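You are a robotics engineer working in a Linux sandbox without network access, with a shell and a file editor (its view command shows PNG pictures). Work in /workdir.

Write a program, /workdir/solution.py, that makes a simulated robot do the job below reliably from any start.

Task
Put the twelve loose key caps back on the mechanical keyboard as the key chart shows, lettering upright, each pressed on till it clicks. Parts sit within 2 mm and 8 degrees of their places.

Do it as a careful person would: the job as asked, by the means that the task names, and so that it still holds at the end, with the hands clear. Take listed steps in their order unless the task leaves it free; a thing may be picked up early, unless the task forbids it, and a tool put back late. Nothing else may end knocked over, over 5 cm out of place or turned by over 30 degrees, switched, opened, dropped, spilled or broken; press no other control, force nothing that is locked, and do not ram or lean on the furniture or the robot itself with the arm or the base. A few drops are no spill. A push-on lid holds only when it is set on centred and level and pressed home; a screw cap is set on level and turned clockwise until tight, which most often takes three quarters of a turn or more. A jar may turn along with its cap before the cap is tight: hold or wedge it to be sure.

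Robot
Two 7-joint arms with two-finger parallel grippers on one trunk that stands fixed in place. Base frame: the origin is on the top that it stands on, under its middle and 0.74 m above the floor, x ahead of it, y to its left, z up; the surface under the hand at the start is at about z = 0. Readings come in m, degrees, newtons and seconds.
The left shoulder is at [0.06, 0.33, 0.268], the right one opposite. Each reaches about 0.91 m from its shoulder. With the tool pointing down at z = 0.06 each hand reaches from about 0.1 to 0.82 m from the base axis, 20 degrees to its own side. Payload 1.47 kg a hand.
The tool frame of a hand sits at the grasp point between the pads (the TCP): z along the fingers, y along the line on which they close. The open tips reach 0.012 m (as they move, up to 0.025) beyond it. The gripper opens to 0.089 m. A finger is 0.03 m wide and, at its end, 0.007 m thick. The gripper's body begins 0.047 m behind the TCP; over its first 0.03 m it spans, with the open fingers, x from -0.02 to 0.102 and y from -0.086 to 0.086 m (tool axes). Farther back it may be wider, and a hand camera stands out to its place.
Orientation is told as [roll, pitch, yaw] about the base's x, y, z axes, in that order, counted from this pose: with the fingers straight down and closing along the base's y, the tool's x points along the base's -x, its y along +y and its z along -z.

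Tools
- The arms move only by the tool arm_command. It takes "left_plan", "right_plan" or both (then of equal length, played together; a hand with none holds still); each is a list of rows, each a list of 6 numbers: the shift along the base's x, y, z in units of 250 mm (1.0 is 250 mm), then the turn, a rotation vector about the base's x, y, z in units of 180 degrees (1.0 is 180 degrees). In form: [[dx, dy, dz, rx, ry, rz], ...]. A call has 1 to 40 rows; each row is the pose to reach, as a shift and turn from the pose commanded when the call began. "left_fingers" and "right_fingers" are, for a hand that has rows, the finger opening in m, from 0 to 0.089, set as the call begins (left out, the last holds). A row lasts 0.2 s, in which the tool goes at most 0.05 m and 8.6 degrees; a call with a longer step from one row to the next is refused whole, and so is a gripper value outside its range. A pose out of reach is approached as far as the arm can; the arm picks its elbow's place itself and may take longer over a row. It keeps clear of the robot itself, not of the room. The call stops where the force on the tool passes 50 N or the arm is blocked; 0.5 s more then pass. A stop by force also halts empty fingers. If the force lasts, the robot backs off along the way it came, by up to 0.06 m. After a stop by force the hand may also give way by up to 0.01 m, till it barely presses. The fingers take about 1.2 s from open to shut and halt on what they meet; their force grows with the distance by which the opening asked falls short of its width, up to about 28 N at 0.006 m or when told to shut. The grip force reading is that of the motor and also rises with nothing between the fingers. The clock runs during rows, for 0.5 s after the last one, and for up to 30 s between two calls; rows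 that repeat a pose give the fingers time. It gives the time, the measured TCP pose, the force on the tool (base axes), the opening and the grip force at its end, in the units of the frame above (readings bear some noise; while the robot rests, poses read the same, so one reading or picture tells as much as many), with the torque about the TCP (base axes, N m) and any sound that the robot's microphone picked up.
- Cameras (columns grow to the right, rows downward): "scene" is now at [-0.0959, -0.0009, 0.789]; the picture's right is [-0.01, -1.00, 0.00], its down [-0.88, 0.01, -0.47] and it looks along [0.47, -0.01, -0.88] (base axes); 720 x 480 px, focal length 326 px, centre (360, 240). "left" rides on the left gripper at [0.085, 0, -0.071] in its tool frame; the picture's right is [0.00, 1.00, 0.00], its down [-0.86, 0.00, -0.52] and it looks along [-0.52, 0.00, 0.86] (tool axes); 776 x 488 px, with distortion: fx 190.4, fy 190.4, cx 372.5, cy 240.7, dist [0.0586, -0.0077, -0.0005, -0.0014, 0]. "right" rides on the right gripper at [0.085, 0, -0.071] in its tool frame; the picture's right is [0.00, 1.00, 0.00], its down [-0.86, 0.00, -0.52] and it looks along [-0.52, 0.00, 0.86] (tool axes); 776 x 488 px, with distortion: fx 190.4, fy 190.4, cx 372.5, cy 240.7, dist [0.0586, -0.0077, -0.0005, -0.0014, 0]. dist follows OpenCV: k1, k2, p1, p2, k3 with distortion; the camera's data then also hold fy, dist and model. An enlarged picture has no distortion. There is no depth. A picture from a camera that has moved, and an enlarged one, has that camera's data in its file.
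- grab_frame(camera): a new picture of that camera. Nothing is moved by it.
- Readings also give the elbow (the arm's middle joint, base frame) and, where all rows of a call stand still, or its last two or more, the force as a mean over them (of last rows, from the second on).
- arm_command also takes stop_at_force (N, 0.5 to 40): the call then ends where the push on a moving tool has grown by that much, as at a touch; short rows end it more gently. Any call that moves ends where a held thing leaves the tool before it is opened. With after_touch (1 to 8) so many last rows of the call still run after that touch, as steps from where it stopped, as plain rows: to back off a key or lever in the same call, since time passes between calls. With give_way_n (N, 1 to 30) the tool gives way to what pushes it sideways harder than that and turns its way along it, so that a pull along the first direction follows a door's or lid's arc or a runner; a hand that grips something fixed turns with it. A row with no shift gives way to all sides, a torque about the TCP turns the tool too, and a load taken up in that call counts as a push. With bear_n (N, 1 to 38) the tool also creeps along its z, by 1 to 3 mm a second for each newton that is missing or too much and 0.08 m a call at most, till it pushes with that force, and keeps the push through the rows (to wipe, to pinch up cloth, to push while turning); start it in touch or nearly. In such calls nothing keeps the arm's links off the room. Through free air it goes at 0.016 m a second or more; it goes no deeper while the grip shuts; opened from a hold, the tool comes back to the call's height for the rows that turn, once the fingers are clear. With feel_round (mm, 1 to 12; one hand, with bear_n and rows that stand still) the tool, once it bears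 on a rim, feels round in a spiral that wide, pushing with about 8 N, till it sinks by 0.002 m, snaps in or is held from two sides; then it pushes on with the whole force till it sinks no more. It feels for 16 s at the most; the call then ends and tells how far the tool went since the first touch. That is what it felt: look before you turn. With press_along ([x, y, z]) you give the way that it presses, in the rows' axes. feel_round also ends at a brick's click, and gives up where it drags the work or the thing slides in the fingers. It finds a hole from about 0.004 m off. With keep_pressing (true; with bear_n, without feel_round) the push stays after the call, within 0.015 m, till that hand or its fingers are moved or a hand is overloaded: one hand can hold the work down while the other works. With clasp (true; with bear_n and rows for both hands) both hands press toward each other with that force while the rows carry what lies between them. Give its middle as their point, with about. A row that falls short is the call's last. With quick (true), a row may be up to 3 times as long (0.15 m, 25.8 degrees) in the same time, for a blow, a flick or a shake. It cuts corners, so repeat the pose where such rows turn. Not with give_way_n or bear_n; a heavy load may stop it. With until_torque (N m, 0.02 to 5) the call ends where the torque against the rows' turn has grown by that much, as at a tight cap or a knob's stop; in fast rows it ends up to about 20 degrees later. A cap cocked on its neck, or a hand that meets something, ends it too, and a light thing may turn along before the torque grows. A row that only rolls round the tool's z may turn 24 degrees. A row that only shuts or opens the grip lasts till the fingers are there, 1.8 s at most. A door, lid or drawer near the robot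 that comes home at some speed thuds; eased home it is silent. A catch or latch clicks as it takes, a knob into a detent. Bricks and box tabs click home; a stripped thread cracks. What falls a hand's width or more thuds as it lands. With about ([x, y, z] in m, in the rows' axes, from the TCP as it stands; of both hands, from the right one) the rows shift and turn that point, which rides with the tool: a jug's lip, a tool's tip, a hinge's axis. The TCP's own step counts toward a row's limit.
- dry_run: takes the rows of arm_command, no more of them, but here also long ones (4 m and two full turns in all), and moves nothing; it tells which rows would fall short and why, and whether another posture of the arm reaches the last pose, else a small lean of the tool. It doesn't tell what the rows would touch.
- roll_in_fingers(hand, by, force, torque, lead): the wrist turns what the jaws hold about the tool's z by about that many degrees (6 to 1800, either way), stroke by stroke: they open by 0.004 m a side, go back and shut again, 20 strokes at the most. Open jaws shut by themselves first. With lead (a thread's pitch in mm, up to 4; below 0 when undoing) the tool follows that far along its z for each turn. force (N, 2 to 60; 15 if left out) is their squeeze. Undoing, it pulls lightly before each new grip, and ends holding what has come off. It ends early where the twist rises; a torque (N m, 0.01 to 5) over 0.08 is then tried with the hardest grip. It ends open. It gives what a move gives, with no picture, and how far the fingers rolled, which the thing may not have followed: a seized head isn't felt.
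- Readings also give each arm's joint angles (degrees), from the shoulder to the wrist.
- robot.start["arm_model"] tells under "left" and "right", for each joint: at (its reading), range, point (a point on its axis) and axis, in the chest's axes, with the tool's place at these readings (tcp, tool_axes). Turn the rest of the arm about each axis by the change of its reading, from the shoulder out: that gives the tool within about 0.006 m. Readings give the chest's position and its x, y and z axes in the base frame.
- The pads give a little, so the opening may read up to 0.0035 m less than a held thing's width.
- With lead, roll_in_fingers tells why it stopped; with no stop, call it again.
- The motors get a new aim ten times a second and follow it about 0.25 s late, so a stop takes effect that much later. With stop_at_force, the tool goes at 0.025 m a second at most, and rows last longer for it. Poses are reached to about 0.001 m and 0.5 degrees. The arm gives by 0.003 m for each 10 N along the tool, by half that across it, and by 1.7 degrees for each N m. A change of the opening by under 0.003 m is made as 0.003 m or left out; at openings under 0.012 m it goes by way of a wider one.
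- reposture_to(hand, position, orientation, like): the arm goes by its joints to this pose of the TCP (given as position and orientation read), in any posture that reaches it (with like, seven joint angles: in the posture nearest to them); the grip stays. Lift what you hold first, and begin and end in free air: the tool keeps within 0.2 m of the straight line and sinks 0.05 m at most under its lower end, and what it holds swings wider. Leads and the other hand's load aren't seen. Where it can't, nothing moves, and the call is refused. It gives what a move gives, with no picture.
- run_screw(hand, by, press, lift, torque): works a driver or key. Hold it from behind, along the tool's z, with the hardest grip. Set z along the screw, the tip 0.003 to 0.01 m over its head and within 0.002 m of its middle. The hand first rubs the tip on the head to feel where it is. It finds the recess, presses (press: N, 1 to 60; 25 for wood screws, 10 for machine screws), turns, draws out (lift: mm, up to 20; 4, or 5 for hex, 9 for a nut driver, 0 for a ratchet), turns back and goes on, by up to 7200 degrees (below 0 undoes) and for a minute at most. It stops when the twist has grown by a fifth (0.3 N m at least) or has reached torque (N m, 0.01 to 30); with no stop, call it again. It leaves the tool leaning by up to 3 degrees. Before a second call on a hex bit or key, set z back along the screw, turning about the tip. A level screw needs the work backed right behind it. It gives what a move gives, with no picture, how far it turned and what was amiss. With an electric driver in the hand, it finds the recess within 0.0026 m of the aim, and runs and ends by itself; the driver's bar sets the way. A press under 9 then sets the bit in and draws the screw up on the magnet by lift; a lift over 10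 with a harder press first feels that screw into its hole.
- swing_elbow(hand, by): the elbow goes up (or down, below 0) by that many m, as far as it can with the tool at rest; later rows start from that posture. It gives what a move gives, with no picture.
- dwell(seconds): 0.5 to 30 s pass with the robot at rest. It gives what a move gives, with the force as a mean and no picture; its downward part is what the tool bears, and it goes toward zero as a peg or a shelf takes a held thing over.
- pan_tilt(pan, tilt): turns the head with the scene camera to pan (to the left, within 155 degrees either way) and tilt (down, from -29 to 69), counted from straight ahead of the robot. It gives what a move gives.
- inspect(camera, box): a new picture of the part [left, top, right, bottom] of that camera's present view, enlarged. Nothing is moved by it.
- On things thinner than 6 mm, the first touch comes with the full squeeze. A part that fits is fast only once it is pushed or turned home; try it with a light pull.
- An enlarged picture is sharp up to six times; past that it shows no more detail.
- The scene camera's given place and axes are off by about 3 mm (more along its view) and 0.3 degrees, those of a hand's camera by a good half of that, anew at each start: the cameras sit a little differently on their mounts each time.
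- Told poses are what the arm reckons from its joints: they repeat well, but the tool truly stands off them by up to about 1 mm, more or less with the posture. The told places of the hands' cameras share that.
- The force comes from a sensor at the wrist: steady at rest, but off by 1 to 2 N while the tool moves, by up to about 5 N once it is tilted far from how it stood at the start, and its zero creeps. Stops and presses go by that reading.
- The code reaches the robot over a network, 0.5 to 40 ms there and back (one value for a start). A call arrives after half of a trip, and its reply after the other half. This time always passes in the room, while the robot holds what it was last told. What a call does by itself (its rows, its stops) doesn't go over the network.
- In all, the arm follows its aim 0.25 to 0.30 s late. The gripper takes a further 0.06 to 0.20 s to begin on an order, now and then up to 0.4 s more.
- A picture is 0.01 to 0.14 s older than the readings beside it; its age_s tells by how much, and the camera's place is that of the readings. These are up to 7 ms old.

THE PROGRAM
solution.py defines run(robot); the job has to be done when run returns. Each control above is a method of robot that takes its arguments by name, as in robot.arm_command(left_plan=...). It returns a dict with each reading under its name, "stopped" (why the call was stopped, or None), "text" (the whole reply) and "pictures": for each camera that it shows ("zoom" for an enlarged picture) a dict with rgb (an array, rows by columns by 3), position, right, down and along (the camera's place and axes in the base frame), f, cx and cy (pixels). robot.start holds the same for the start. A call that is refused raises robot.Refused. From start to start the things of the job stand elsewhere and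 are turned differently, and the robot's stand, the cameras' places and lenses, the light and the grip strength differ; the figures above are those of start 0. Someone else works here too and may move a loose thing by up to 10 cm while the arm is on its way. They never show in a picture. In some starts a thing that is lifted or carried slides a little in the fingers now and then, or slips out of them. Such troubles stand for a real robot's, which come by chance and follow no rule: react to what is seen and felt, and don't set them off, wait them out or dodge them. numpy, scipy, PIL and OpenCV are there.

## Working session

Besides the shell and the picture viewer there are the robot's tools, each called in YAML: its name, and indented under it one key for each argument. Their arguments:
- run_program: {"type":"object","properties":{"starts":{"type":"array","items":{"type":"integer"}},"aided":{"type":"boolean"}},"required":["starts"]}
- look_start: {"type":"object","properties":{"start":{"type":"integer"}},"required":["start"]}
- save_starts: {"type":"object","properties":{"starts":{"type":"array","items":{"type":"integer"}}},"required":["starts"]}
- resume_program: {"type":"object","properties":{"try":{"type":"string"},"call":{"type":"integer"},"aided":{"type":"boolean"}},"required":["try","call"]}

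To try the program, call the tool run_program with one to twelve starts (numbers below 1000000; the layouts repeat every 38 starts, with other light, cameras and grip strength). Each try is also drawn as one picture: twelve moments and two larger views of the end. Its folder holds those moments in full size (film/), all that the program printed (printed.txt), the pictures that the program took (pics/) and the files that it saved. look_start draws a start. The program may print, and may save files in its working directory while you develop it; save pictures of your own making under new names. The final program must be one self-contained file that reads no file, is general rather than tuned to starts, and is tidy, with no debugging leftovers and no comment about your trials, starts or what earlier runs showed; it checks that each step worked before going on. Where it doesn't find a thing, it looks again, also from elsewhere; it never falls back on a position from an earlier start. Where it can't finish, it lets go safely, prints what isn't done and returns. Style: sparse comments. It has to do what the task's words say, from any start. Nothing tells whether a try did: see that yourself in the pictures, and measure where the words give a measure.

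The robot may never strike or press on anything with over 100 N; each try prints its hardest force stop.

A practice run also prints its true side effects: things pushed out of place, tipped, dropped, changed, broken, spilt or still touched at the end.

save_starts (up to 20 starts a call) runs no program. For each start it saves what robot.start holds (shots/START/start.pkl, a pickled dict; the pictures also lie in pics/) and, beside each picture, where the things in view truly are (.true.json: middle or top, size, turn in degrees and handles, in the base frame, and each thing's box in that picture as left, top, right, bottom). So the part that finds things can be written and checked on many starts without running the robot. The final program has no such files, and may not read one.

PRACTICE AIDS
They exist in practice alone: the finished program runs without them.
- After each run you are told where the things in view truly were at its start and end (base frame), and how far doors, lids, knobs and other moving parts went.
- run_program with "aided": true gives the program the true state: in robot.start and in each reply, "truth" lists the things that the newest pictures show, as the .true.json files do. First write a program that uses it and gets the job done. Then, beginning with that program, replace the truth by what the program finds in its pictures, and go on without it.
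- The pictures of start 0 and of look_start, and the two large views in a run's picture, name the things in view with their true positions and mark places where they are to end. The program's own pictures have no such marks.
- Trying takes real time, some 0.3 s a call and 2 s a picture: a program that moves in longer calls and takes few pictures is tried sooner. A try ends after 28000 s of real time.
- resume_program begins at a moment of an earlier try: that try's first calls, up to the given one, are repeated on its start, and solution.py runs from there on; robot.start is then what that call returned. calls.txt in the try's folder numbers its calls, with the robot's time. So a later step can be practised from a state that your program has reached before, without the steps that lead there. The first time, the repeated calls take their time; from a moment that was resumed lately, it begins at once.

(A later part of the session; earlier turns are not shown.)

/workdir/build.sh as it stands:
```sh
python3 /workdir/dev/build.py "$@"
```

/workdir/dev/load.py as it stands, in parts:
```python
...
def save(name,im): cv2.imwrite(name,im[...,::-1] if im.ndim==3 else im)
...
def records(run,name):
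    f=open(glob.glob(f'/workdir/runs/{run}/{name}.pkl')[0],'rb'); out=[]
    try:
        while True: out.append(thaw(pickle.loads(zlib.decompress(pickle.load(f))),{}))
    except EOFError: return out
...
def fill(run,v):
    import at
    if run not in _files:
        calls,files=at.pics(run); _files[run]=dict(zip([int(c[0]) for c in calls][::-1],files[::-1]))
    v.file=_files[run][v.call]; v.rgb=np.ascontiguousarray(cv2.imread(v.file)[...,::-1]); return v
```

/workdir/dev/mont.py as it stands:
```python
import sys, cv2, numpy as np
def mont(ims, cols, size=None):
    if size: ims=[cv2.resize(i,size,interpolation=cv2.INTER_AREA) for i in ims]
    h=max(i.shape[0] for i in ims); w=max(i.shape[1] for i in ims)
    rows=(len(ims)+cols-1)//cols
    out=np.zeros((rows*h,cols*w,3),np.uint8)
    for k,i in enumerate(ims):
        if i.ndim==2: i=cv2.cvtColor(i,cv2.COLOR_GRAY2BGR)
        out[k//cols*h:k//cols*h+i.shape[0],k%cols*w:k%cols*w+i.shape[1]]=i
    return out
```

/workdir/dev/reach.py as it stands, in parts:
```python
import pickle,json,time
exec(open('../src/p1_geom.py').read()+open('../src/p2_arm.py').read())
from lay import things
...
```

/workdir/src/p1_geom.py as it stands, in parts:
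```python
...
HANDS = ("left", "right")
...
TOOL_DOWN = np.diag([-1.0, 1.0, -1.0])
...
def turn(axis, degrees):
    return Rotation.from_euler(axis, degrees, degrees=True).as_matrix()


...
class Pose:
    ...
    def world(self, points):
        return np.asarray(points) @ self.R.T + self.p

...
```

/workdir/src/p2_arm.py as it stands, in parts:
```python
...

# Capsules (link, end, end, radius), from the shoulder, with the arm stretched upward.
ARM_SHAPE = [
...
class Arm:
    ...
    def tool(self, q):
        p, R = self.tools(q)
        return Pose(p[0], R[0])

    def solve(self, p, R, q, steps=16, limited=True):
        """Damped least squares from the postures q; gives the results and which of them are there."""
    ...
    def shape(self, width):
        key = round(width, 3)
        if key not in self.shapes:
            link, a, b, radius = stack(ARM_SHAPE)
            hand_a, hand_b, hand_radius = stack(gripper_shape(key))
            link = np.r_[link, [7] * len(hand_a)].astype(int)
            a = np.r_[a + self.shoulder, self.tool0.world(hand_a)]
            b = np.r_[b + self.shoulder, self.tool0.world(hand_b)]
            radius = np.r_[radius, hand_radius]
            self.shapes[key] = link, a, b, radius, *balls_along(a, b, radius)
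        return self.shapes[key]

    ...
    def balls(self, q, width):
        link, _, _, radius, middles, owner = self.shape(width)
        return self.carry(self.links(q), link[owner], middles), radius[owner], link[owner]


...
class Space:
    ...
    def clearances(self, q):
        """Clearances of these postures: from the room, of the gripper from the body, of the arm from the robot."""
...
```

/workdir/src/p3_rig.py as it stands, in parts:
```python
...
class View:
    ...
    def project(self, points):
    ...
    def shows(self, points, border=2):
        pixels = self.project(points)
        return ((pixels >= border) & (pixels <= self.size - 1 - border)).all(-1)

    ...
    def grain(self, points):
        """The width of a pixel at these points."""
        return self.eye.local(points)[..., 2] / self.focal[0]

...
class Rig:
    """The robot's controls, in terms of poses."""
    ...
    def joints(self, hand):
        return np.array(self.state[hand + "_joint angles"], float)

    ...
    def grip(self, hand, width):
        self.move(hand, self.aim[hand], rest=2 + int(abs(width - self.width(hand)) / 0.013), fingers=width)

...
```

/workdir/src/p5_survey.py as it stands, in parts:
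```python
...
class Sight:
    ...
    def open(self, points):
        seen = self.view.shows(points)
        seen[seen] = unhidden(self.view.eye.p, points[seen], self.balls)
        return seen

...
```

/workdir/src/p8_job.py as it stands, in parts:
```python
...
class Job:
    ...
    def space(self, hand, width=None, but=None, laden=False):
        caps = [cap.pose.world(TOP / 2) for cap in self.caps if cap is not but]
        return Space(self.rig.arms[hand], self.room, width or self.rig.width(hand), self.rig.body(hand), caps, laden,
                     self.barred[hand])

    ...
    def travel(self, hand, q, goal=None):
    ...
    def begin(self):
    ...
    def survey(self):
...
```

```bash
cd /workdir; cat > dev/x4.py <<'E'
def experiment(job):
    rig = job.rig
    job.begin(); job.survey()
    def attempt(hand, q):
        q = np.array(q, float); goal = rig.arms[hand].tool(q)
        o = Rotation.from_matrix(goal.R @ TOOL_DOWN).as_euler("xyz", degrees=True)
        try:
            rig.state = rig.robot.reposture_to(hand=hand, position=goal.p.tolist(), orientation=o.tolist(), like=q.tolist()); rig.aim[hand] = goal
            print("ok", rig.joints(hand).round(), q, rig.state["t"], rig.state["stopped"])
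        except rig.robot.Refused as e:
            print("refused", q, str(e)[:300])
    for w in (0.03, 0.034):
        rig.grip("right", w)
        for q in ([26.0, -0.0, 18.0, 96.0, -4.0, 84.0, -80.0], [48.0, 9.0, 19.0, 106.0, -7.0, 63.0, -119.0], [58,14,21,112,-9,52,-138], [64,16,19,115,-9,47,-149], [71.0, 19.0, 18.0, 117.0, -9.0, 42.0, -159.0], [48.0, 9.0, 19.0, 106.0, -7.0, 63.0, -119.0], [26.0, -0.0, 18.0, 96.0, -4.0, 84.0, -80.0]):
            attempt("right", q)
E
sh build.sh exp=x4.py; grep -n "^5[0-9][0-9] " runs/028_start5/moves.txt | sed -n '1,20p;55,70p' | cut -c1-220
```

```text
1718 lines
375:500 522.2 arm l [-0.  -0.2 -1.5] at [0.235  0.0091 0.0619] [ 0.5 -0.2 89.4] F [ 0.1  0.1 -0.1] w 0.016 [ 28  -1  33 150   2  32 -31]  
376:501 523.3 arm l [-0.2  0.3 -1.5] at [0.2348 0.0092 0.0609] [ 0.5 -0.2 89.4] F [-0.1  0.   0.1] w 0.016 [ 28  -1  33 150   2  32 -31]  
377:502 524.5 arm l [-0.   0.2 -1.5] at [0.235  0.0103 0.0588] [ 0.5 -0.2 89.4] F [0.2 0.4 0. ] w 0.016 [ 28  -1  33 150   1  31 -30]  
378:503 525.6 arm l [-0.2 -0.5 -1.5] at [0.2344 0.0094 0.0576] [ 0.5 -0.2 89.4] F [ 0.5  0.7 -0.2] w 0.016 [ 28   0  33 150   1  31 -30]  
379:504 526.8 arm l [ 0.2  0.1 -1.5] at [0.2345 0.0095 0.0556] [ 0.5 -0.2 89.4] F [0.5 0.7 0.4] w 0.016 [ 28   0  33 150   1  30 -30]  
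380:505 527.9 arm l [ 0.1  0.  -1.5] at [0.2346 0.0095 0.0555] [ 0.5 -0.2 89.4] F [-0.1  1.5  2.7] w 0.016 [ 28   0  33 150   1  30 -30]  
381:506 529.1 arm l [-0.1  0.1 -1.5] at [0.2348 0.0096 0.0542] [ 0.5 -0.2 89.4] F [-0.6  2.3  4.7] w 0.016 [ 28   0  33 150   0  30 -30] snap 
382:507 529.8 arm l [0.5 0.1 1.7] at [0.2348 0.0096 0.0542] [ 0.5 -0.2 89.4] F [0.3 0.6 0.5] w 0.016 [ 28   0  33 150   0  30 -30]  
383:508 531.4 arm l [0. 0. 0.] at [0.2348 0.0096 0.0542] [ 0.5 -0.2 89.4] F [ 0.1  0.  -0.1] w 0.0237 [ 28   0  33 150   0  30 -30]  
384:509 532.9 arm l [-0.1 -0.1 40.6] at [0.2349 0.0094 0.0953] [ 0.5 -0.1 89.9] F [ 0.2  0.  -0.2] w 0.0237 [ 29  -8  32 148   7  38 -34]  
385:511 534.7 arm l [ 0.  0. 20.] at [0.2346 0.0097 0.1149] [ 0.5 -0.1 89.9] F [ 0.1  0.2 -0.1] w 0.0237 [ 30 -11  32 147   9  43 -36]  
386:512 536.0 arm l [0. 0. 0.] at [0.2346 0.0097 0.1155] [ 0.5 -0.1 89.9] F [-0.1  0.2 -0.3] w 0.0336 [ 30 -11  32 147   9  43 -36]  
387:513 538.7 rep l  at [ 0.2188 -0.1209  0.3052] [-47.8  38.4  57.4] F [-0.4 -0.9 -0.6] w 0.0336 [ 31 -27  26 151 -64 -13  27]  
388:514 541.0 rep l  at [0.0478 0.1433 0.228 ] [ 4.4 15.  65.3] F [ 0.1 -0.5 -0.5] w 0.0336 [  28  -43   24  152 -146  -71   99]  
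389:515 541.9 rep l  at [0.0379 0.1456 0.2048] [ 5.6 11.1 67.8] F [ 0.5 -0.4 -0.3] w 0.0336 [  27  -43   30  154 -145  -69  104]  
390:516 543.1 arm l [0. 0. 0.] at [0.0378 0.1458 0.2044] [ 5.6 11.1 67.8] F [ 0.4 -0.2 -0.3] w 0.0296 [  27  -43   30  154 -145  -68  104]  
391:517 545.0 rep l  at [ 0.2668 -0.0841  0.4365] [-61.4  46.1  56.9] F [-0.7 -1.1 -0.3] w 0.0296 [  18  -38   24  134 -107  -21   77]  
392:518 546.7 rep l  at [0.4881 0.1074 0.6752] [-92.   63.   88.4] F [-1.5 -0.2  0.8] w 0.0296 [ 15 -31  14 114 -74  28  52]  
393:519 548.4 rep l  at [0.4752 0.3441 0.6348] [ -27.3   46.  -178.2] F [-0.5  0.4  1.2] w 0.0296 [  6 -26   8  95 -36  76  26]  
394:520 550.0 rep l  at [0.3214 0.3299 0.575 ] [ -0.1   0.  179.8] F [ 0.2  0.5 -0.2] w 0.0296 [  0 -20   0  75   0 125   0]  
429:586 626.9 arm r [0. 0. 0.] at [ 0.3214 -0.3296  0.5741] [  -0.1    0.  -179.8] F [0.2 0.7 0.2] w 0.0301 [ -1 -20   0  75   0 125   0]  
430:587 628.0 arm r [0. 0. 0.] at [ 0.3215 -0.3298  0.5748] [  -0.1    0.  -179.8] F [0.5 0.8 0. ] w 0.0339 [ -1 -20   0  75   0 125   0]  
431:588 630.9 rep r  at [ 0.4147 -0.0082  0.3612] [  1.7  -4.3 -55.7] F [0.3 0.2 0. ] w 0.0339 [ 26   0  18  96  -4  84 -80]  
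432:589 632.6 rep r  at [0.2873 0.1433 0.2304] [ 0.  -3.9  8.9] F [ 0.6  0.4 -0.1] w 0.0339 [  48    9   19  106   -7   63 -119]  
433:590 633.9 rep r  at [0.1876 0.1854 0.1638] [-0.1 -3.7 41.2] F [0.1 0.8 0.4] w 0.0339 [  58   14   21  112   -9   52 -138]  
434:591 635.2 arm r [0. 0. 0.] at [0.1887 0.1853 0.164 ] [-0.1 -3.6 41.2] F [0.2 0.3 0.1] w 0.0301 [  58   14   21  112   -9   52 -138]  
435:592 637.5 rep r  at [ 0.4293 -0.0554  0.3924] [  2.6  -4.7 -72. ] F [0.4 0.5 0.2] w 0.0301 [ 38  -3   1  94  -5  89 -69]  
436:593 639.6 rep r  at [ 0.3209 -0.3302  0.5748] [  0.1   0.1 179.9] F [0.1 0.7 0.1] w 0.0301 [  1 -20   0  75   0 125   0]  
```

run_program:
  starts: [5]

```text
start 5: the program ran to its end; ended at 34 s after 37 calls; force stops 0; side effects: none; picture: runs/030_start5/film.png
truly, at the start (base frame, m): key cap middle [0.168, 0.29, 0.006], turned 165.0 degrees; key cap middle [0.263, -0.256, 0.006], turned -90.0 degrees; key cap middle [0.02, -0.227, 0.006], turned 100.0 degrees; key cap middle [0.031, -0.087, 0.006], turned -98.0 degrees; key cap middle [0.403, 0.301, 0.006], turned 43.0 degrees; key cap middle [0.322, -0.04, 0.006], turned -109.0 degrees; key cap middle [-0.009, 0.245, 0.006], turned 7.0 degrees; key cap middle [0.04, 0.255, 0.006], turned 96.0 degrees; key cap middle [0.329, 0.157, 0.006], turned 169.0 degrees; key cap middle [0.143, -0.282, 0.006], turned -145.0 degrees; key cap middle [0.28, -0.115, 0.006], turned -141.0 degrees; key chart middle [0.44, 0.042, 0.089], turned -88.0 degrees; mechanical keyboard middle [0.18, 0.05, 0.018], turned -90.0 degrees; colour ink cartridge middle [0.221, 0.749, 0.11], turned -90.0 degrees; inkjet printer middle [0.24, 0.76, 0.063], turned -90.0 degrees
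truly, at the end (base frame, m): key cap middle [0.235, 0.353, 0.006], turned -172.0 degrees; key cap middle [0.168, 0.29, 0.006], turned 165.0 degrees; key cap middle [0.263, -0.256, 0.006], turned -90.0 degrees; key cap middle [0.02, -0.227, 0.006], turned 100.0 degrees; key cap middle [0.031, -0.087, 0.006], turned -98.0 degrees; key cap middle [0.403, 0.301, 0.006], turned 43.0 degrees; key cap middle [0.322, -0.04, 0.006], turned -109.0 degrees; key cap middle [-0.009, 0.245, 0.006], turned 7.0 degrees; key cap middle [0.04, 0.255, 0.006], turned 96.0 degrees; key cap middle [0.329, 0.157, 0.006], turned 169.0 degrees; key cap middle [0.143, -0.282, 0.006], turned -145.0 degrees; key cap middle [0.28, -0.115, 0.006], turned -141.0 degrees; key chart middle [0.44, 0.042, 0.089], turned -88.0 degrees; mechanical keyboard middle [0.18, 0.05, 0.018], turned -90.0 degrees
ok [ 27.   0.  17.  96.  -4.  84. -80.] [ 26.  -0.  18.  96.  -4.  84. -80.] 19.7 None
ok [  47.    9.   20.  106.   -7.   63. -119.] [  48.    9.   19.  106.   -7.   63. -119.] 21.2 None
ok [  57.   14.   22.  112.  -10.   52. -138.] [  58.   14.   21.  112.   -9.   52. -138.] 22.3 None
refused [  64.   16.   19.  115.   -9.   47. -149.] it found no way there; nothing moved
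refused [  71.   19.   18.  117.   -9.   42. -159.] it found no way there; nothing moved
ok [  51.    9.   16.  106.   -6.   63. -119.] [  48.    9.   19.  106.   -7.   63. -119.] 23.5 None
ok [ 39.  -0.   5.  96.  -4.  84. -80.] [ 26.  -0.  18.  96.  -4.  84. -80.] 25.0 None
ok [ 39.  -0.   5.  96.  -4.  84. -80.] [ 26.  -0.  18.  96.  -4.  84. -80.] 27.3 None
ok [  49.    9.   18.  106.   -7.   63. -119.] [  48.    9.   19.  106.   -7.   63. -119.] 28.8 None
ok [  57.   14.   22.  112.   -9.   52. -138.] [  58.   14.   21.  112.   -9.   52. -138.] 29.9 None
refused [  64.   16.   19.  115.   -9.   47. -149.] it found no way there; nothing moved
refused [  71.   19.   18.  117.   -9.   42. -159.] it found no way there; nothing moved
ok [  51.    9.   16.  106.   -6.   63. -119.] [  48.    9.   19.  106.   -7.   63. -119.] 31.2 None
ok [ 40.   0.   4.  96.  -4.  84. -80.] [ 26.  -0.  18.  96.  -4.  84. -80.] 33.5 None
```

```bash
cd /workdir; cat > dev/x4.py <<'E'
def experiment(job):
    rig = job.rig
    job.begin(); job.survey()
    hand = "right"; arm = rig.arms[hand]; log = []
    def attempt(q):
        q = np.array(q, float); goal = arm.tool(q)
        o = Rotation.from_matrix(goal.R @ TOOL_DOWN).as_euler("xyz", degrees=True)
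        try:
            rig.state = rig.robot.reposture_to(hand=hand, position=goal.p.tolist(), orientation=o.tolist(), like=q.tolist()); rig.aim[hand] = goal
            return np.abs(rig.joints(hand) - q).max() < 25 or "far"
        except rig.robot.Refused as e:
            return False
    a = np.array([48.0, 9.0, 19.0, 106.0, -7.0, 63.0, -119.0]); b = np.array([71.0, 19.0, 18.0, 117.0, -9.0, 42.0, -159.0])
    attempt([26.0, -0.0, 18.0, 96.0, -4.0, 84.0, -80.0]); attempt(a)
    for d7 in (0, 45, 90, 135, 180, 225, 270):
        d = np.r_[np.zeros(6), d7]
        attempt(a + d)
        for s in np.arange(0.1, 1.3, 0.07):
            q = a + d + s * (b - a)
            c = job.space(hand).clearances(q)[:, 0]
            if c.min() < 0.003:
                print(d7, "own limit", s); break
            r = attempt(q)
            if r is not True:
                print(d7, r, round(s, 2), arm.tool(q).p, arm.tool(q).R[:, 0], c); break
        attempt(a + d)
E
sh build.sh exp=x4.py
```

```text
1729 lines
```

run_program:
  starts: [5]

```text
start 5: the program ran to its end; ended at 42 s after 43 calls; force stops 0; side effects: none; picture: runs/031_start5/film.png
truly, at the start (base frame, m): key cap middle [0.168, 0.29, 0.006], turned 165.0 degrees; key cap middle [0.263, -0.256, 0.006], turned -90.0 degrees; key cap middle [0.02, -0.227, 0.006], turned 100.0 degrees; key cap middle [0.031, -0.087, 0.006], turned -98.0 degrees; key cap middle [0.403, 0.301, 0.006], turned 43.0 degrees; key cap middle [0.322, -0.04, 0.006], turned -109.0 degrees; key cap middle [-0.009, 0.245, 0.006], turned 7.0 degrees; key cap middle [0.04, 0.255, 0.006], turned 96.0 degrees; key cap middle [0.329, 0.157, 0.006], turned 169.0 degrees; key cap middle [0.143, -0.282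, 0.006], turned -145.0 degrees; key cap middle [0.28, -0.115, 0.006], turned -141.0 degrees; key chart middle [0.44, 0.042, 0.089], turned -88.0 degrees; mechanical keyboard middle [0.18, 0.05, 0.018], turned -90.0 degrees; colour ink cartridge middle [0.221, 0.749, 0.11], turned -90.0 degrees; inkjet printer middle [0.24, 0.76, 0.063], turned -90.0 degrees
truly, at the end (base frame, m): key cap middle [0.235, 0.353, 0.006], turned -172.0 degrees; key cap middle [0.168, 0.29, 0.006], turned 165.0 degrees; key cap middle [0.263, -0.256, 0.006], turned -90.0 degrees; key cap middle [0.02, -0.227, 0.006], turned 100.0 degrees; key cap middle [0.031, -0.087, 0.006], turned -98.0 degrees; key cap middle [0.403, 0.301, 0.006], turned 43.0 degrees; key cap middle [0.322, -0.04, 0.006], turned -109.0 degrees; key cap middle [-0.009, 0.245, 0.006], turned 7.0 degrees; key cap middle [0.04, 0.255, 0.006], turned 96.0 degrees; key cap middle [0.329, 0.157, 0.006], turned 169.0 degrees; key cap middle [0.143, -0.282, 0.006], turned -145.0 degrees; key cap middle [0.28, -0.115, 0.006], turned -141.0 degrees; key chart middle [0.44, 0.042, 0.089], turned -88.0 degrees; mechanical keyboard middle [0.18, 0.05, 0.018], turned -90.0 degrees
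0 True 0.1 [0.2684 0.1558 0.2214] [-0.9626 -0.2616 -0.0711] [0.1395 0.1398 0.1341]
45 True 0.1 [0.2684 0.1559 0.2214] [-0.8664  0.4973 -0.0458] [0.136  0.0913 0.1339]
90 True 0.1 [0.2685 0.1559 0.2214] [-0.2627  0.9649  0.0064] [0.127  0.1148 0.1339]
135 True 0.1 [0.2685 0.1559 0.2214] [0.4949 0.8672 0.0548] [0.1333 0.1441 0.1344]
180 True 0.1 [0.2686 0.1559 0.2214] [0.9626 0.2616 0.0711] [0.1028 0.1535 0.1344]
225 True 0.1 [0.2685 0.1558 0.2214] [ 0.8664 -0.4973  0.0458] [0.1065 0.145  0.1344]
270 True 0.1 [0.2685 0.1558 0.2214] [ 0.2627 -0.9649 -0.0064] [0.127  0.151  0.1339]
```

```bash
cd /workdir; sed -i 's/return np.abs(rig.joints(hand) - q).max() < 25 or "far"/return bool(np.abs(rig.joints(hand) - q).max() < 25) or "far"/' dev/x4.py; sh build.sh exp=x4.py
```

```text
1729 lines
```

run_program:
  starts: [5]

```text
start 5: the program ran to its end; ended at 91 s after 99 calls; force stops 0; side effects: none; picture: runs/032_start5/film.png
truly, at the start (base frame, m): key cap middle [0.168, 0.29, 0.006], turned 165.0 degrees; key cap middle [0.263, -0.256, 0.006], turned -90.0 degrees; key cap middle [0.02, -0.227, 0.006], turned 100.0 degrees; key cap middle [0.031, -0.087, 0.006], turned -98.0 degrees; key cap middle [0.403, 0.301, 0.006], turned 43.0 degrees; key cap middle [0.322, -0.04, 0.006], turned -109.0 degrees; key cap middle [-0.009, 0.245, 0.006], turned 7.0 degrees; key cap middle [0.04, 0.255, 0.006], turned 96.0 degrees; key cap middle [0.329, 0.157, 0.006], turned 169.0 degrees; key cap middle [0.143, -0.282, 0.006], turned -145.0 degrees; key cap middle [0.28, -0.115, 0.006], turned -141.0 degrees; key chart middle [0.44, 0.042, 0.089], turned -88.0 degrees; mechanical keyboard middle [0.18, 0.05, 0.018], turned -90.0 degrees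; colour ink cartridge middle [0.221, 0.749, 0.11], turned -90.0 degrees; inkjet printer middle [0.24, 0.76, 0.063], turned -90.0 degrees
truly, at the end (base frame, m): key cap middle [0.235, 0.353, 0.006], turned -172.0 degrees; key cap middle [0.168, 0.29, 0.006], turned 165.0 degrees; key cap middle [0.263, -0.256, 0.006], turned -90.0 degrees; key cap middle [0.02, -0.227, 0.006], turned 100.0 degrees; key cap middle [0.031, -0.087, 0.006], turned -98.0 degrees; key cap middle [0.403, 0.301, 0.006], turned 43.0 degrees; key cap middle [0.322, -0.04, 0.006], turned -109.0 degrees; key cap middle [-0.009, 0.245, 0.006], turned 7.0 degrees; key cap middle [0.04, 0.255, 0.006], turned 96.0 degrees; key cap middle [0.329, 0.157, 0.006], turned 169.0 degrees; key cap middle [0.143, -0.282, 0.006], turned -145.0 degrees; key cap middle [0.28, -0.115, 0.006], turned -141.0 degrees; key chart middle [0.44, 0.042, 0.089], turned -88.0 degrees; mechanical keyboard middle [0.18, 0.05, 0.018], turned -90.0 degrees
0 False 0.73 [0.1381 0.1953 0.1351] [-0.5587 -0.8274 -0.0574] [0.0737 0.0399 0.056 ]
45 False 0.45 [0.1986 0.184  0.1731] [-0.9912  0.1252 -0.0421] [0.1111 0.0521 0.1071]
90 False 0.52 [0.1838 0.1878 0.1635] [-0.6742  0.7386  0.0033] [0.1017 0.0085 0.0927]
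135 own limit 0.7300000000000001
180 False 0.73 [0.1382 0.1954 0.1351] [0.5587 0.8274 0.0574] [0.0737 0.0396 0.056 ]
225 False 0.8 [0.1227 0.1966 0.1258] [0.9632 0.2665 0.0357] [0.0639 0.0208 0.0468]
270 False 0.66 [0.1536 0.1934 0.1445] [ 0.7821 -0.6231 -0.0042] [0.0828 0.04   0.0669]
```

```bash
cd /workdir; cat > dev/x4.py <<'E'
def experiment(job):
    rig = job.rig
    job.begin(); job.survey(); job.caps = []
    hand = "right"; arm = rig.arms[hand]
    def attempt(q):
        q = np.array(q, float); goal = arm.tool(q)
        o = Rotation.from_matrix(goal.R @ TOOL_DOWN).as_euler("xyz", degrees=True)
        try:
            rig.state = rig.robot.reposture_to(hand=hand, position=goal.p.tolist(), orientation=o.tolist(), like=q.tolist()); rig.aim[hand] = goal
            return bool(np.abs(rig.joints(hand) - q).max() < 25) or "far"
        except rig.robot.Refused as e:
            return False
    a = np.array([48.0, 9.0, 19.0, 106.0, -7.0, 63.0, -119.0 + 180]); b = np.array([71.0, 19.0, 18.0, 117.0, -9.0, 42.0, -159.0 + 180])
    attempt([26.0, -0.0, 18.0, 96.0, -4.0, 84.0, 40.0]); attempt(a)
    for left in ([0, -20, 0, 75, 0, 125, 0], [90, -20, 0, 75, 0, 125, 0], [60, 30, 0, 60, 0, 90, 0]):
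        job.parked = set()
        job.travel("left", np.array(left, float))
        for z in (0.1, 0.17, 0.24, 0.31):
            out = []
            for y in (0.1, 0.15, 0.2):
                R = turn("z", 180) @ TOOL_DOWN
                q = a
                for x in np.linspace(0.24, 0.26, 3):
                    q = arm.solve(np.array([x, y, z]), R, q, 30)[0][0]
                q0 = q; r = attempt(q0)
                for x in np.arange(0.18, -0.06, -0.015):
                    q, ok = arm.solve(np.array([x, y, z]), R, q, 30); q = q[0]
                    c = job.space(hand).clearances(q)[:, 0]
                    if c.min() < 0.003 or not ok[0]:
                        r = "own"; break
                    r = attempt(q)
                    if r is not True:
                        break
                out.append(f"{r} {x:.3f} ({c.min():.3f})")
                attempt(q0)
            print(left[:2], z, out)
E
sh build.sh exp=x4.py
```

```text
1739 lines
```

run_program:
  starts: [5]

```text
start 5: the program crashed; ended at 290 s after 291 calls; force stops 0; side effects: none; picture: runs/033_start5/film.png
truly, at the start (base frame, m): key cap middle [0.168, 0.29, 0.006], turned 165.0 degrees; key cap middle [0.263, -0.256, 0.006], turned -90.0 degrees; key cap middle [0.02, -0.227, 0.006], turned 100.0 degrees; key cap middle [0.031, -0.087, 0.006], turned -98.0 degrees; key cap middle [0.403, 0.301, 0.006], turned 43.0 degrees; key cap middle [0.322, -0.04, 0.006], turned -109.0 degrees; key cap middle [-0.009, 0.245, 0.006], turned 7.0 degrees; key cap middle [0.04, 0.255, 0.006], turned 96.0 degrees; key cap middle [0.329, 0.157, 0.006], turned 169.0 degrees; key cap middle [0.143, -0.282, 0.006], turned -145.0 degrees; key cap middle [0.28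, -0.115, 0.006], turned -141.0 degrees; key chart middle [0.44, 0.042, 0.089], turned -88.0 degrees; mechanical keyboard middle [0.18, 0.05, 0.018], turned -90.0 degrees; colour ink cartridge middle [0.221, 0.749, 0.11], turned -90.0 degrees; inkjet printer middle [0.24, 0.76, 0.063], turned -90.0 degrees
truly, at the end (base frame, m): key cap middle [0.235, 0.353, 0.006], turned -172.0 degrees; key cap middle [0.168, 0.29, 0.006], turned 165.0 degrees; key cap middle [0.263, -0.256, 0.006], turned -90.0 degrees; key cap middle [0.02, -0.227, 0.006], turned 100.0 degrees; key cap middle [0.031, -0.087, 0.006], turned -98.0 degrees; key cap middle [0.403, 0.301, 0.006], turned 43.0 degrees; key cap middle [0.322, -0.04, 0.006], turned -109.0 degrees; key cap middle [-0.009, 0.245, 0.006], turned 7.0 degrees; key cap middle [0.04, 0.255, 0.006], turned 96.0 degrees; key cap middle [0.329, 0.157, 0.006], turned 169.0 degrees; key cap middle [0.143, -0.282, 0.006], turned -145.0 degrees; key cap middle [0.28, -0.115, 0.006], turned -141.0 degrees; mechanical keyboard middle [0.18, 0.05, 0.018], turned -90.0 degrees; key chart middle [0.44, 0.042, 0.089], turned -88.0 degrees
[0, -20] 0.1 ['own 0.015 (-0.001)', 'False 0.090 (0.040)', 'False 0.135 (0.031)']
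[0, -20] 0.17 ['own -0.000 (-0.006)', 'False 0.090 (0.057)', 'False 0.150 (0.041)']
[0, -20] 0.24 ['own -0.015 (-0.007)', 'False 0.090 (0.050)', 'False 0.135 (0.034)']
[0, -20] 0.31 ['own -0.030 (-0.007)', 'False 0.075 (0.021)', 'False 0.105 (0.008)']
[90, -20] 0.1 ['own 0.015 (-0.001)', 'True -0.045 (0.005)', 'False 0.060 (0.006)']
[90, -20] 0.17 ['own -0.000 (-0.006)', 'True -0.045 (0.008)', 'False 0.075 (0.005)']
[90, -20] 0.24 ['own -0.015 (-0.007)', 'True -0.045 (0.005)', 'own 0.090 (-0.002)']
[90, -20] 0.31 ['own 0.165 (0.002)', 'own 0.165 (0.001)', 'own 0.135 (0.001)']
Traceback (most recent call last):
  File "solution.py", line 1701, in run
    (experiment if "experiment" in globals() else Job.run)(job)
    ~~~~~~~~~~~~~~~~~~~~~~~~~~~~~~~~~~~~~~~~~~~~~~~~~~~~~~^^^^^
  File "solution.py", line 1720, in experiment
    job.travel("left", np.array(left, float))
    ~~~~~~~~~~^^^^^^^^^^^^^^^^^^^^^^^^^^^^^^^
  File "solution.py", line 1170, in travel
    self.check(rig.reposture(hand, leg, goal if leg is legs[-1] else None))
    ~~~~~~~~~~^^^^^^^^^^^^^^^^^^^^^^^^^^^^^^^^^^^^^^^^^^^^^^^^^^^^^^^^^^^^^
  File "solution.py", line 1160, in check
    raise Trouble(stopped)
<run_path>.Trouble: the left arm finds no way
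```

```bash
cd /workdir; cat > dev/o1.py <<'E'
exec(open('/workdir/dev/load.py').read())
run='028_start5'; job=records(run,'states')[1][1]
V=[v for v in records(run,'views') if v.call<=20 and v.size[0]]
print([(v.name,v.call) for v in V])
ims=[]
for v in [v for v in V if v.name=='scene'][:1]+[v for v in V if v.name=='left'][1:2]:
    fill(run,v); im=cv2.resize(v.rgb,None,fx=1.5,fy=1.5)
    im2=im.copy()
    for h in HANDS:
        m,r,l=job.rig.arms[h].balls(job.rig.joints(h),.03)
        for p,rr,ll in zip(m[0],r,l):
            if ll<5 and v.shows(p):
                cv2.circle(im2,tuple((v.project(p)*1.5).astype(int).tolist()),int(1.5*rr/v.grain(p)),[(255,0,0),(0,255,0),(255,255,0),(255,0,255),(0,255,255)][ll],1)
    ims.append(np.vstack([im,im2]))
save('/tmp/a.png',ims[0])
for h in HANDS: print(job.rig.arms[h].axes.round(2), job.rig.arms[h].points.round(3))
E
python3 dev/o1.py
```

```text
[('scene', 2), ('scene', 3), ('left', 7), ('right', 9), ('scene', 10), ('left', 11), ('right', 12), ('scene', 13), ('scene', 14), ('scene', 15), ('scene', 16), ('scene', 17), ('scene', 18), ('scene', 19), ('scene', 20)]
[[ 0.  0. -1.]
 [-0.  1.  0.]
 [-0. -0. -1.]
 [-0.  1.  0.]
 [-0.  0. -1.]
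 [-0.  1.  0.]
 [-0.  0. -1.]] [[ 0.06   0.33   0.268]
 [ 0.06   0.33   0.268]
 [ 0.06   0.33   0.561]
 [ 0.112  0.33   0.561]
 [ 0.035  0.33   0.904]
 [ 0.035  0.33   0.904]
 [-0.041  0.33   1.001]]
[[ 0.  0.  1.]
 [-0.  1.  0.]
 [-0.  0.  1.]
 [ 0.  1.  0.]
 [-0.  0.  1.]
 [-0.  1. -0.]
 [-0. -0.  1.]] [[ 0.06  -0.33   0.268]
 [ 0.06  -0.33   0.268]
 [ 0.06  -0.33   0.561]
 [ 0.112 -0.33   0.561]
 [ 0.035 -0.33   0.904]
 [ 0.035 -0.33   0.904]
 [-0.041 -0.33   1.001]]
```

View /tmp/a.png

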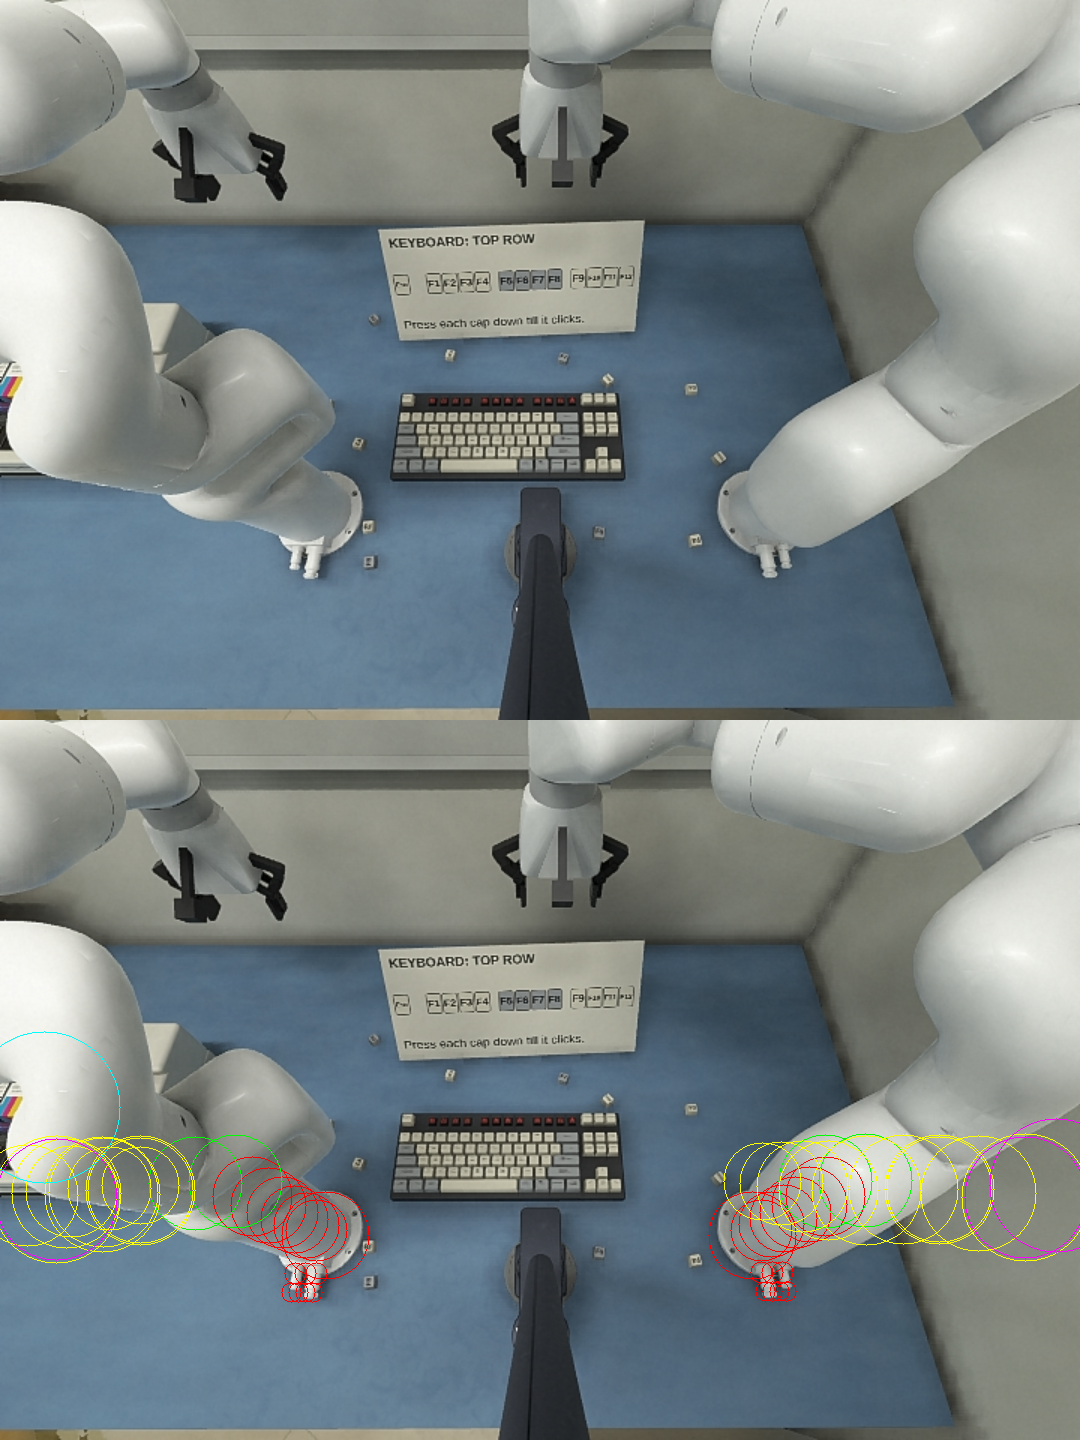

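```bash
cd /workdir; sed -i "s/if v.name=='scene'\]\[:1\]/if v.name=='scene'][2:3]/; s/save('\/tmp\/a.png',ims\[0\])/save('\/tmp\/a.png',ims[0][720:])/" dev/o1.py; python3 dev/o1.py >/dev/null
```

```text
(no output)
```

View /tmp/a.png

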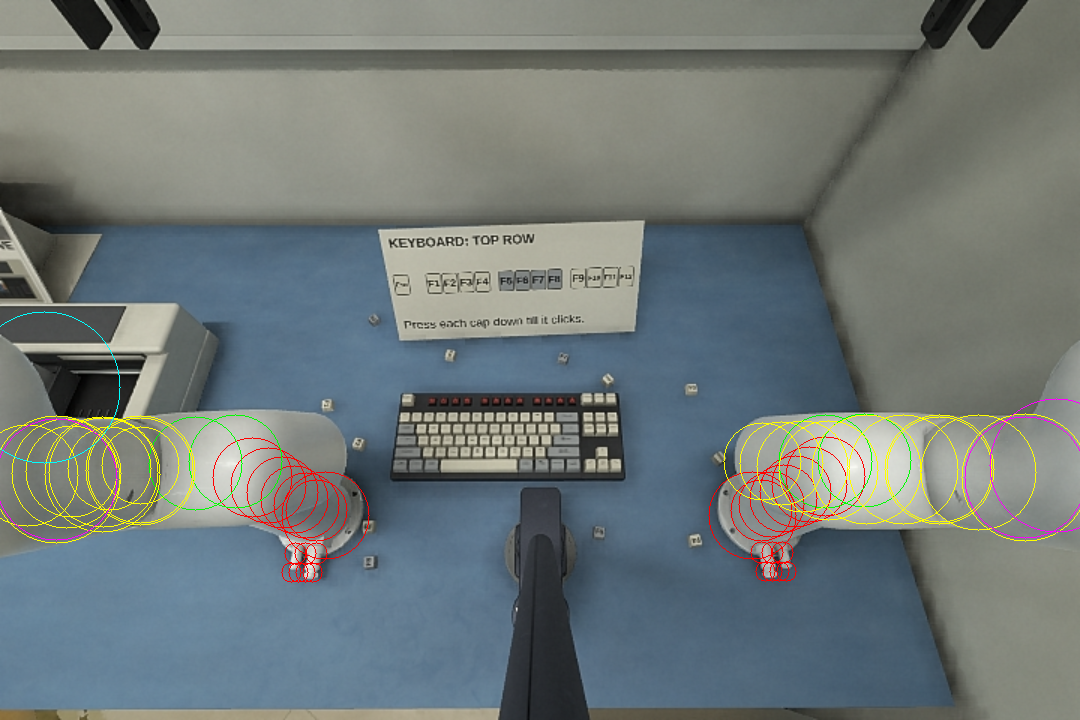

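```bash
cd /workdir; python3 - <<'E'
p='src/p2_arm.py'; s=open(p).read()
s=s.replace("""            a = np.r_[a + self.shoulder, self.tool0.world(hand_a)]
            b = np.r_[b + self.shoulder, self.tool0.world(hand_b)]""","""            mirror = [1, self.sign[0], 1]
            a = np.r_[a * mirror + self.shoulder, self.tool0.world(hand_a)]
            b = np.r_[b * mirror + self.shoulder, self.tool0.world(hand_b)]""")
s=s.replace("from the shoulder, with the arm stretched upward.","from the shoulder, with the right arm stretched upward; the left is its mirror image.")
open(p,'w').write(s)
E
cat > dev/o1.py <<'E'
exec(open('/workdir/dev/load.py').read())
class Fake:
    def __init__(s,st): s.start=st
ims=[]
for s in (3,9,14,22):
    rig=Rig(Fake(pickle.load(open(f'/workdir/shots/{s}/start.pkl','rb')))); v=rig.plain['scene']; im2=v.rgb.copy()
    for h in HANDS:
        m,r,l=rig.arms[h].balls(rig.joints(h),.088)
        for p,rr,ll in zip(m[0],r,l):
            if ll<7 and v.shows(p,-100):
                cv2.circle(im2,tuple((v.project(p)).astype(int).tolist()),int(rr/v.grain(p)),[(255,0,0),(0,255,0),(255,255,0),(255,0,255),(0,255,255),(255,128,0),(0,0,255)][ll],1)
    ims.append(im2)
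save('/tmp/a.png',mont(ims,2))
E
python3 dev/o1.py
```

```text
(no output)
```

View /tmp/a.png

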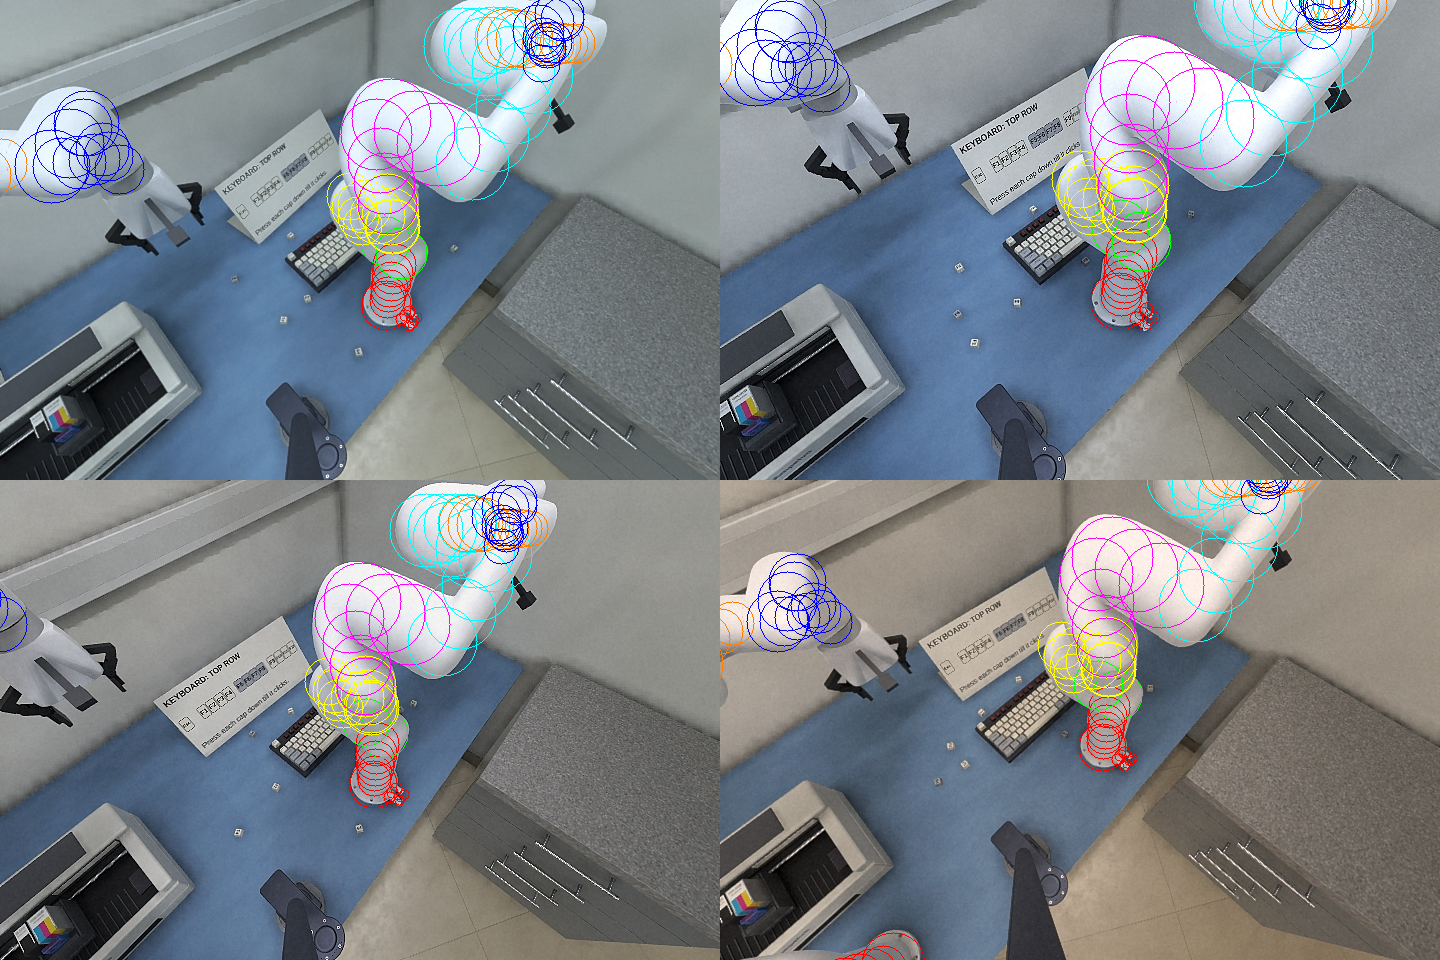

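```bash
cd /workdir; python3 - <<'E'
import pickle
for s in range(38):
    st=pickle.load(open(f'/workdir/shots/{s}/start.pkl','rb')); print(s,round(st['head pan, tilt'][0]),end=' | ')
E
sed -i 's/for s in (3,9,14,22)/for s in map(int,sys.argv[1:])/' dev/o1.py; python3 dev/o1.py 0 8 30 34
```

```text
0 -1 | 1 -6 | 2 -1 | 3 -46 | 4 -26 | 5 11 | 6 -40 | 7 12 | 8 3 | 9 -43 | 10 18 | 11 -38 | 12 -6 | 13 -48 | 14 -51 | 15 -27 | 16 -34 | 17 -53 | 18 -2 | 19 -43 | 20 -32 | 21 -33 | 22 -47 | 23 -10 | 24 -4 | 25 8 | 26 -32 | 27 -18 | 28 -2 | 29 -33 | 30 -33 | 31 -38 | 32 6 | 33 9 | 34 -16 | 35 -58 | 36 -5 | 37 -33 | 
```

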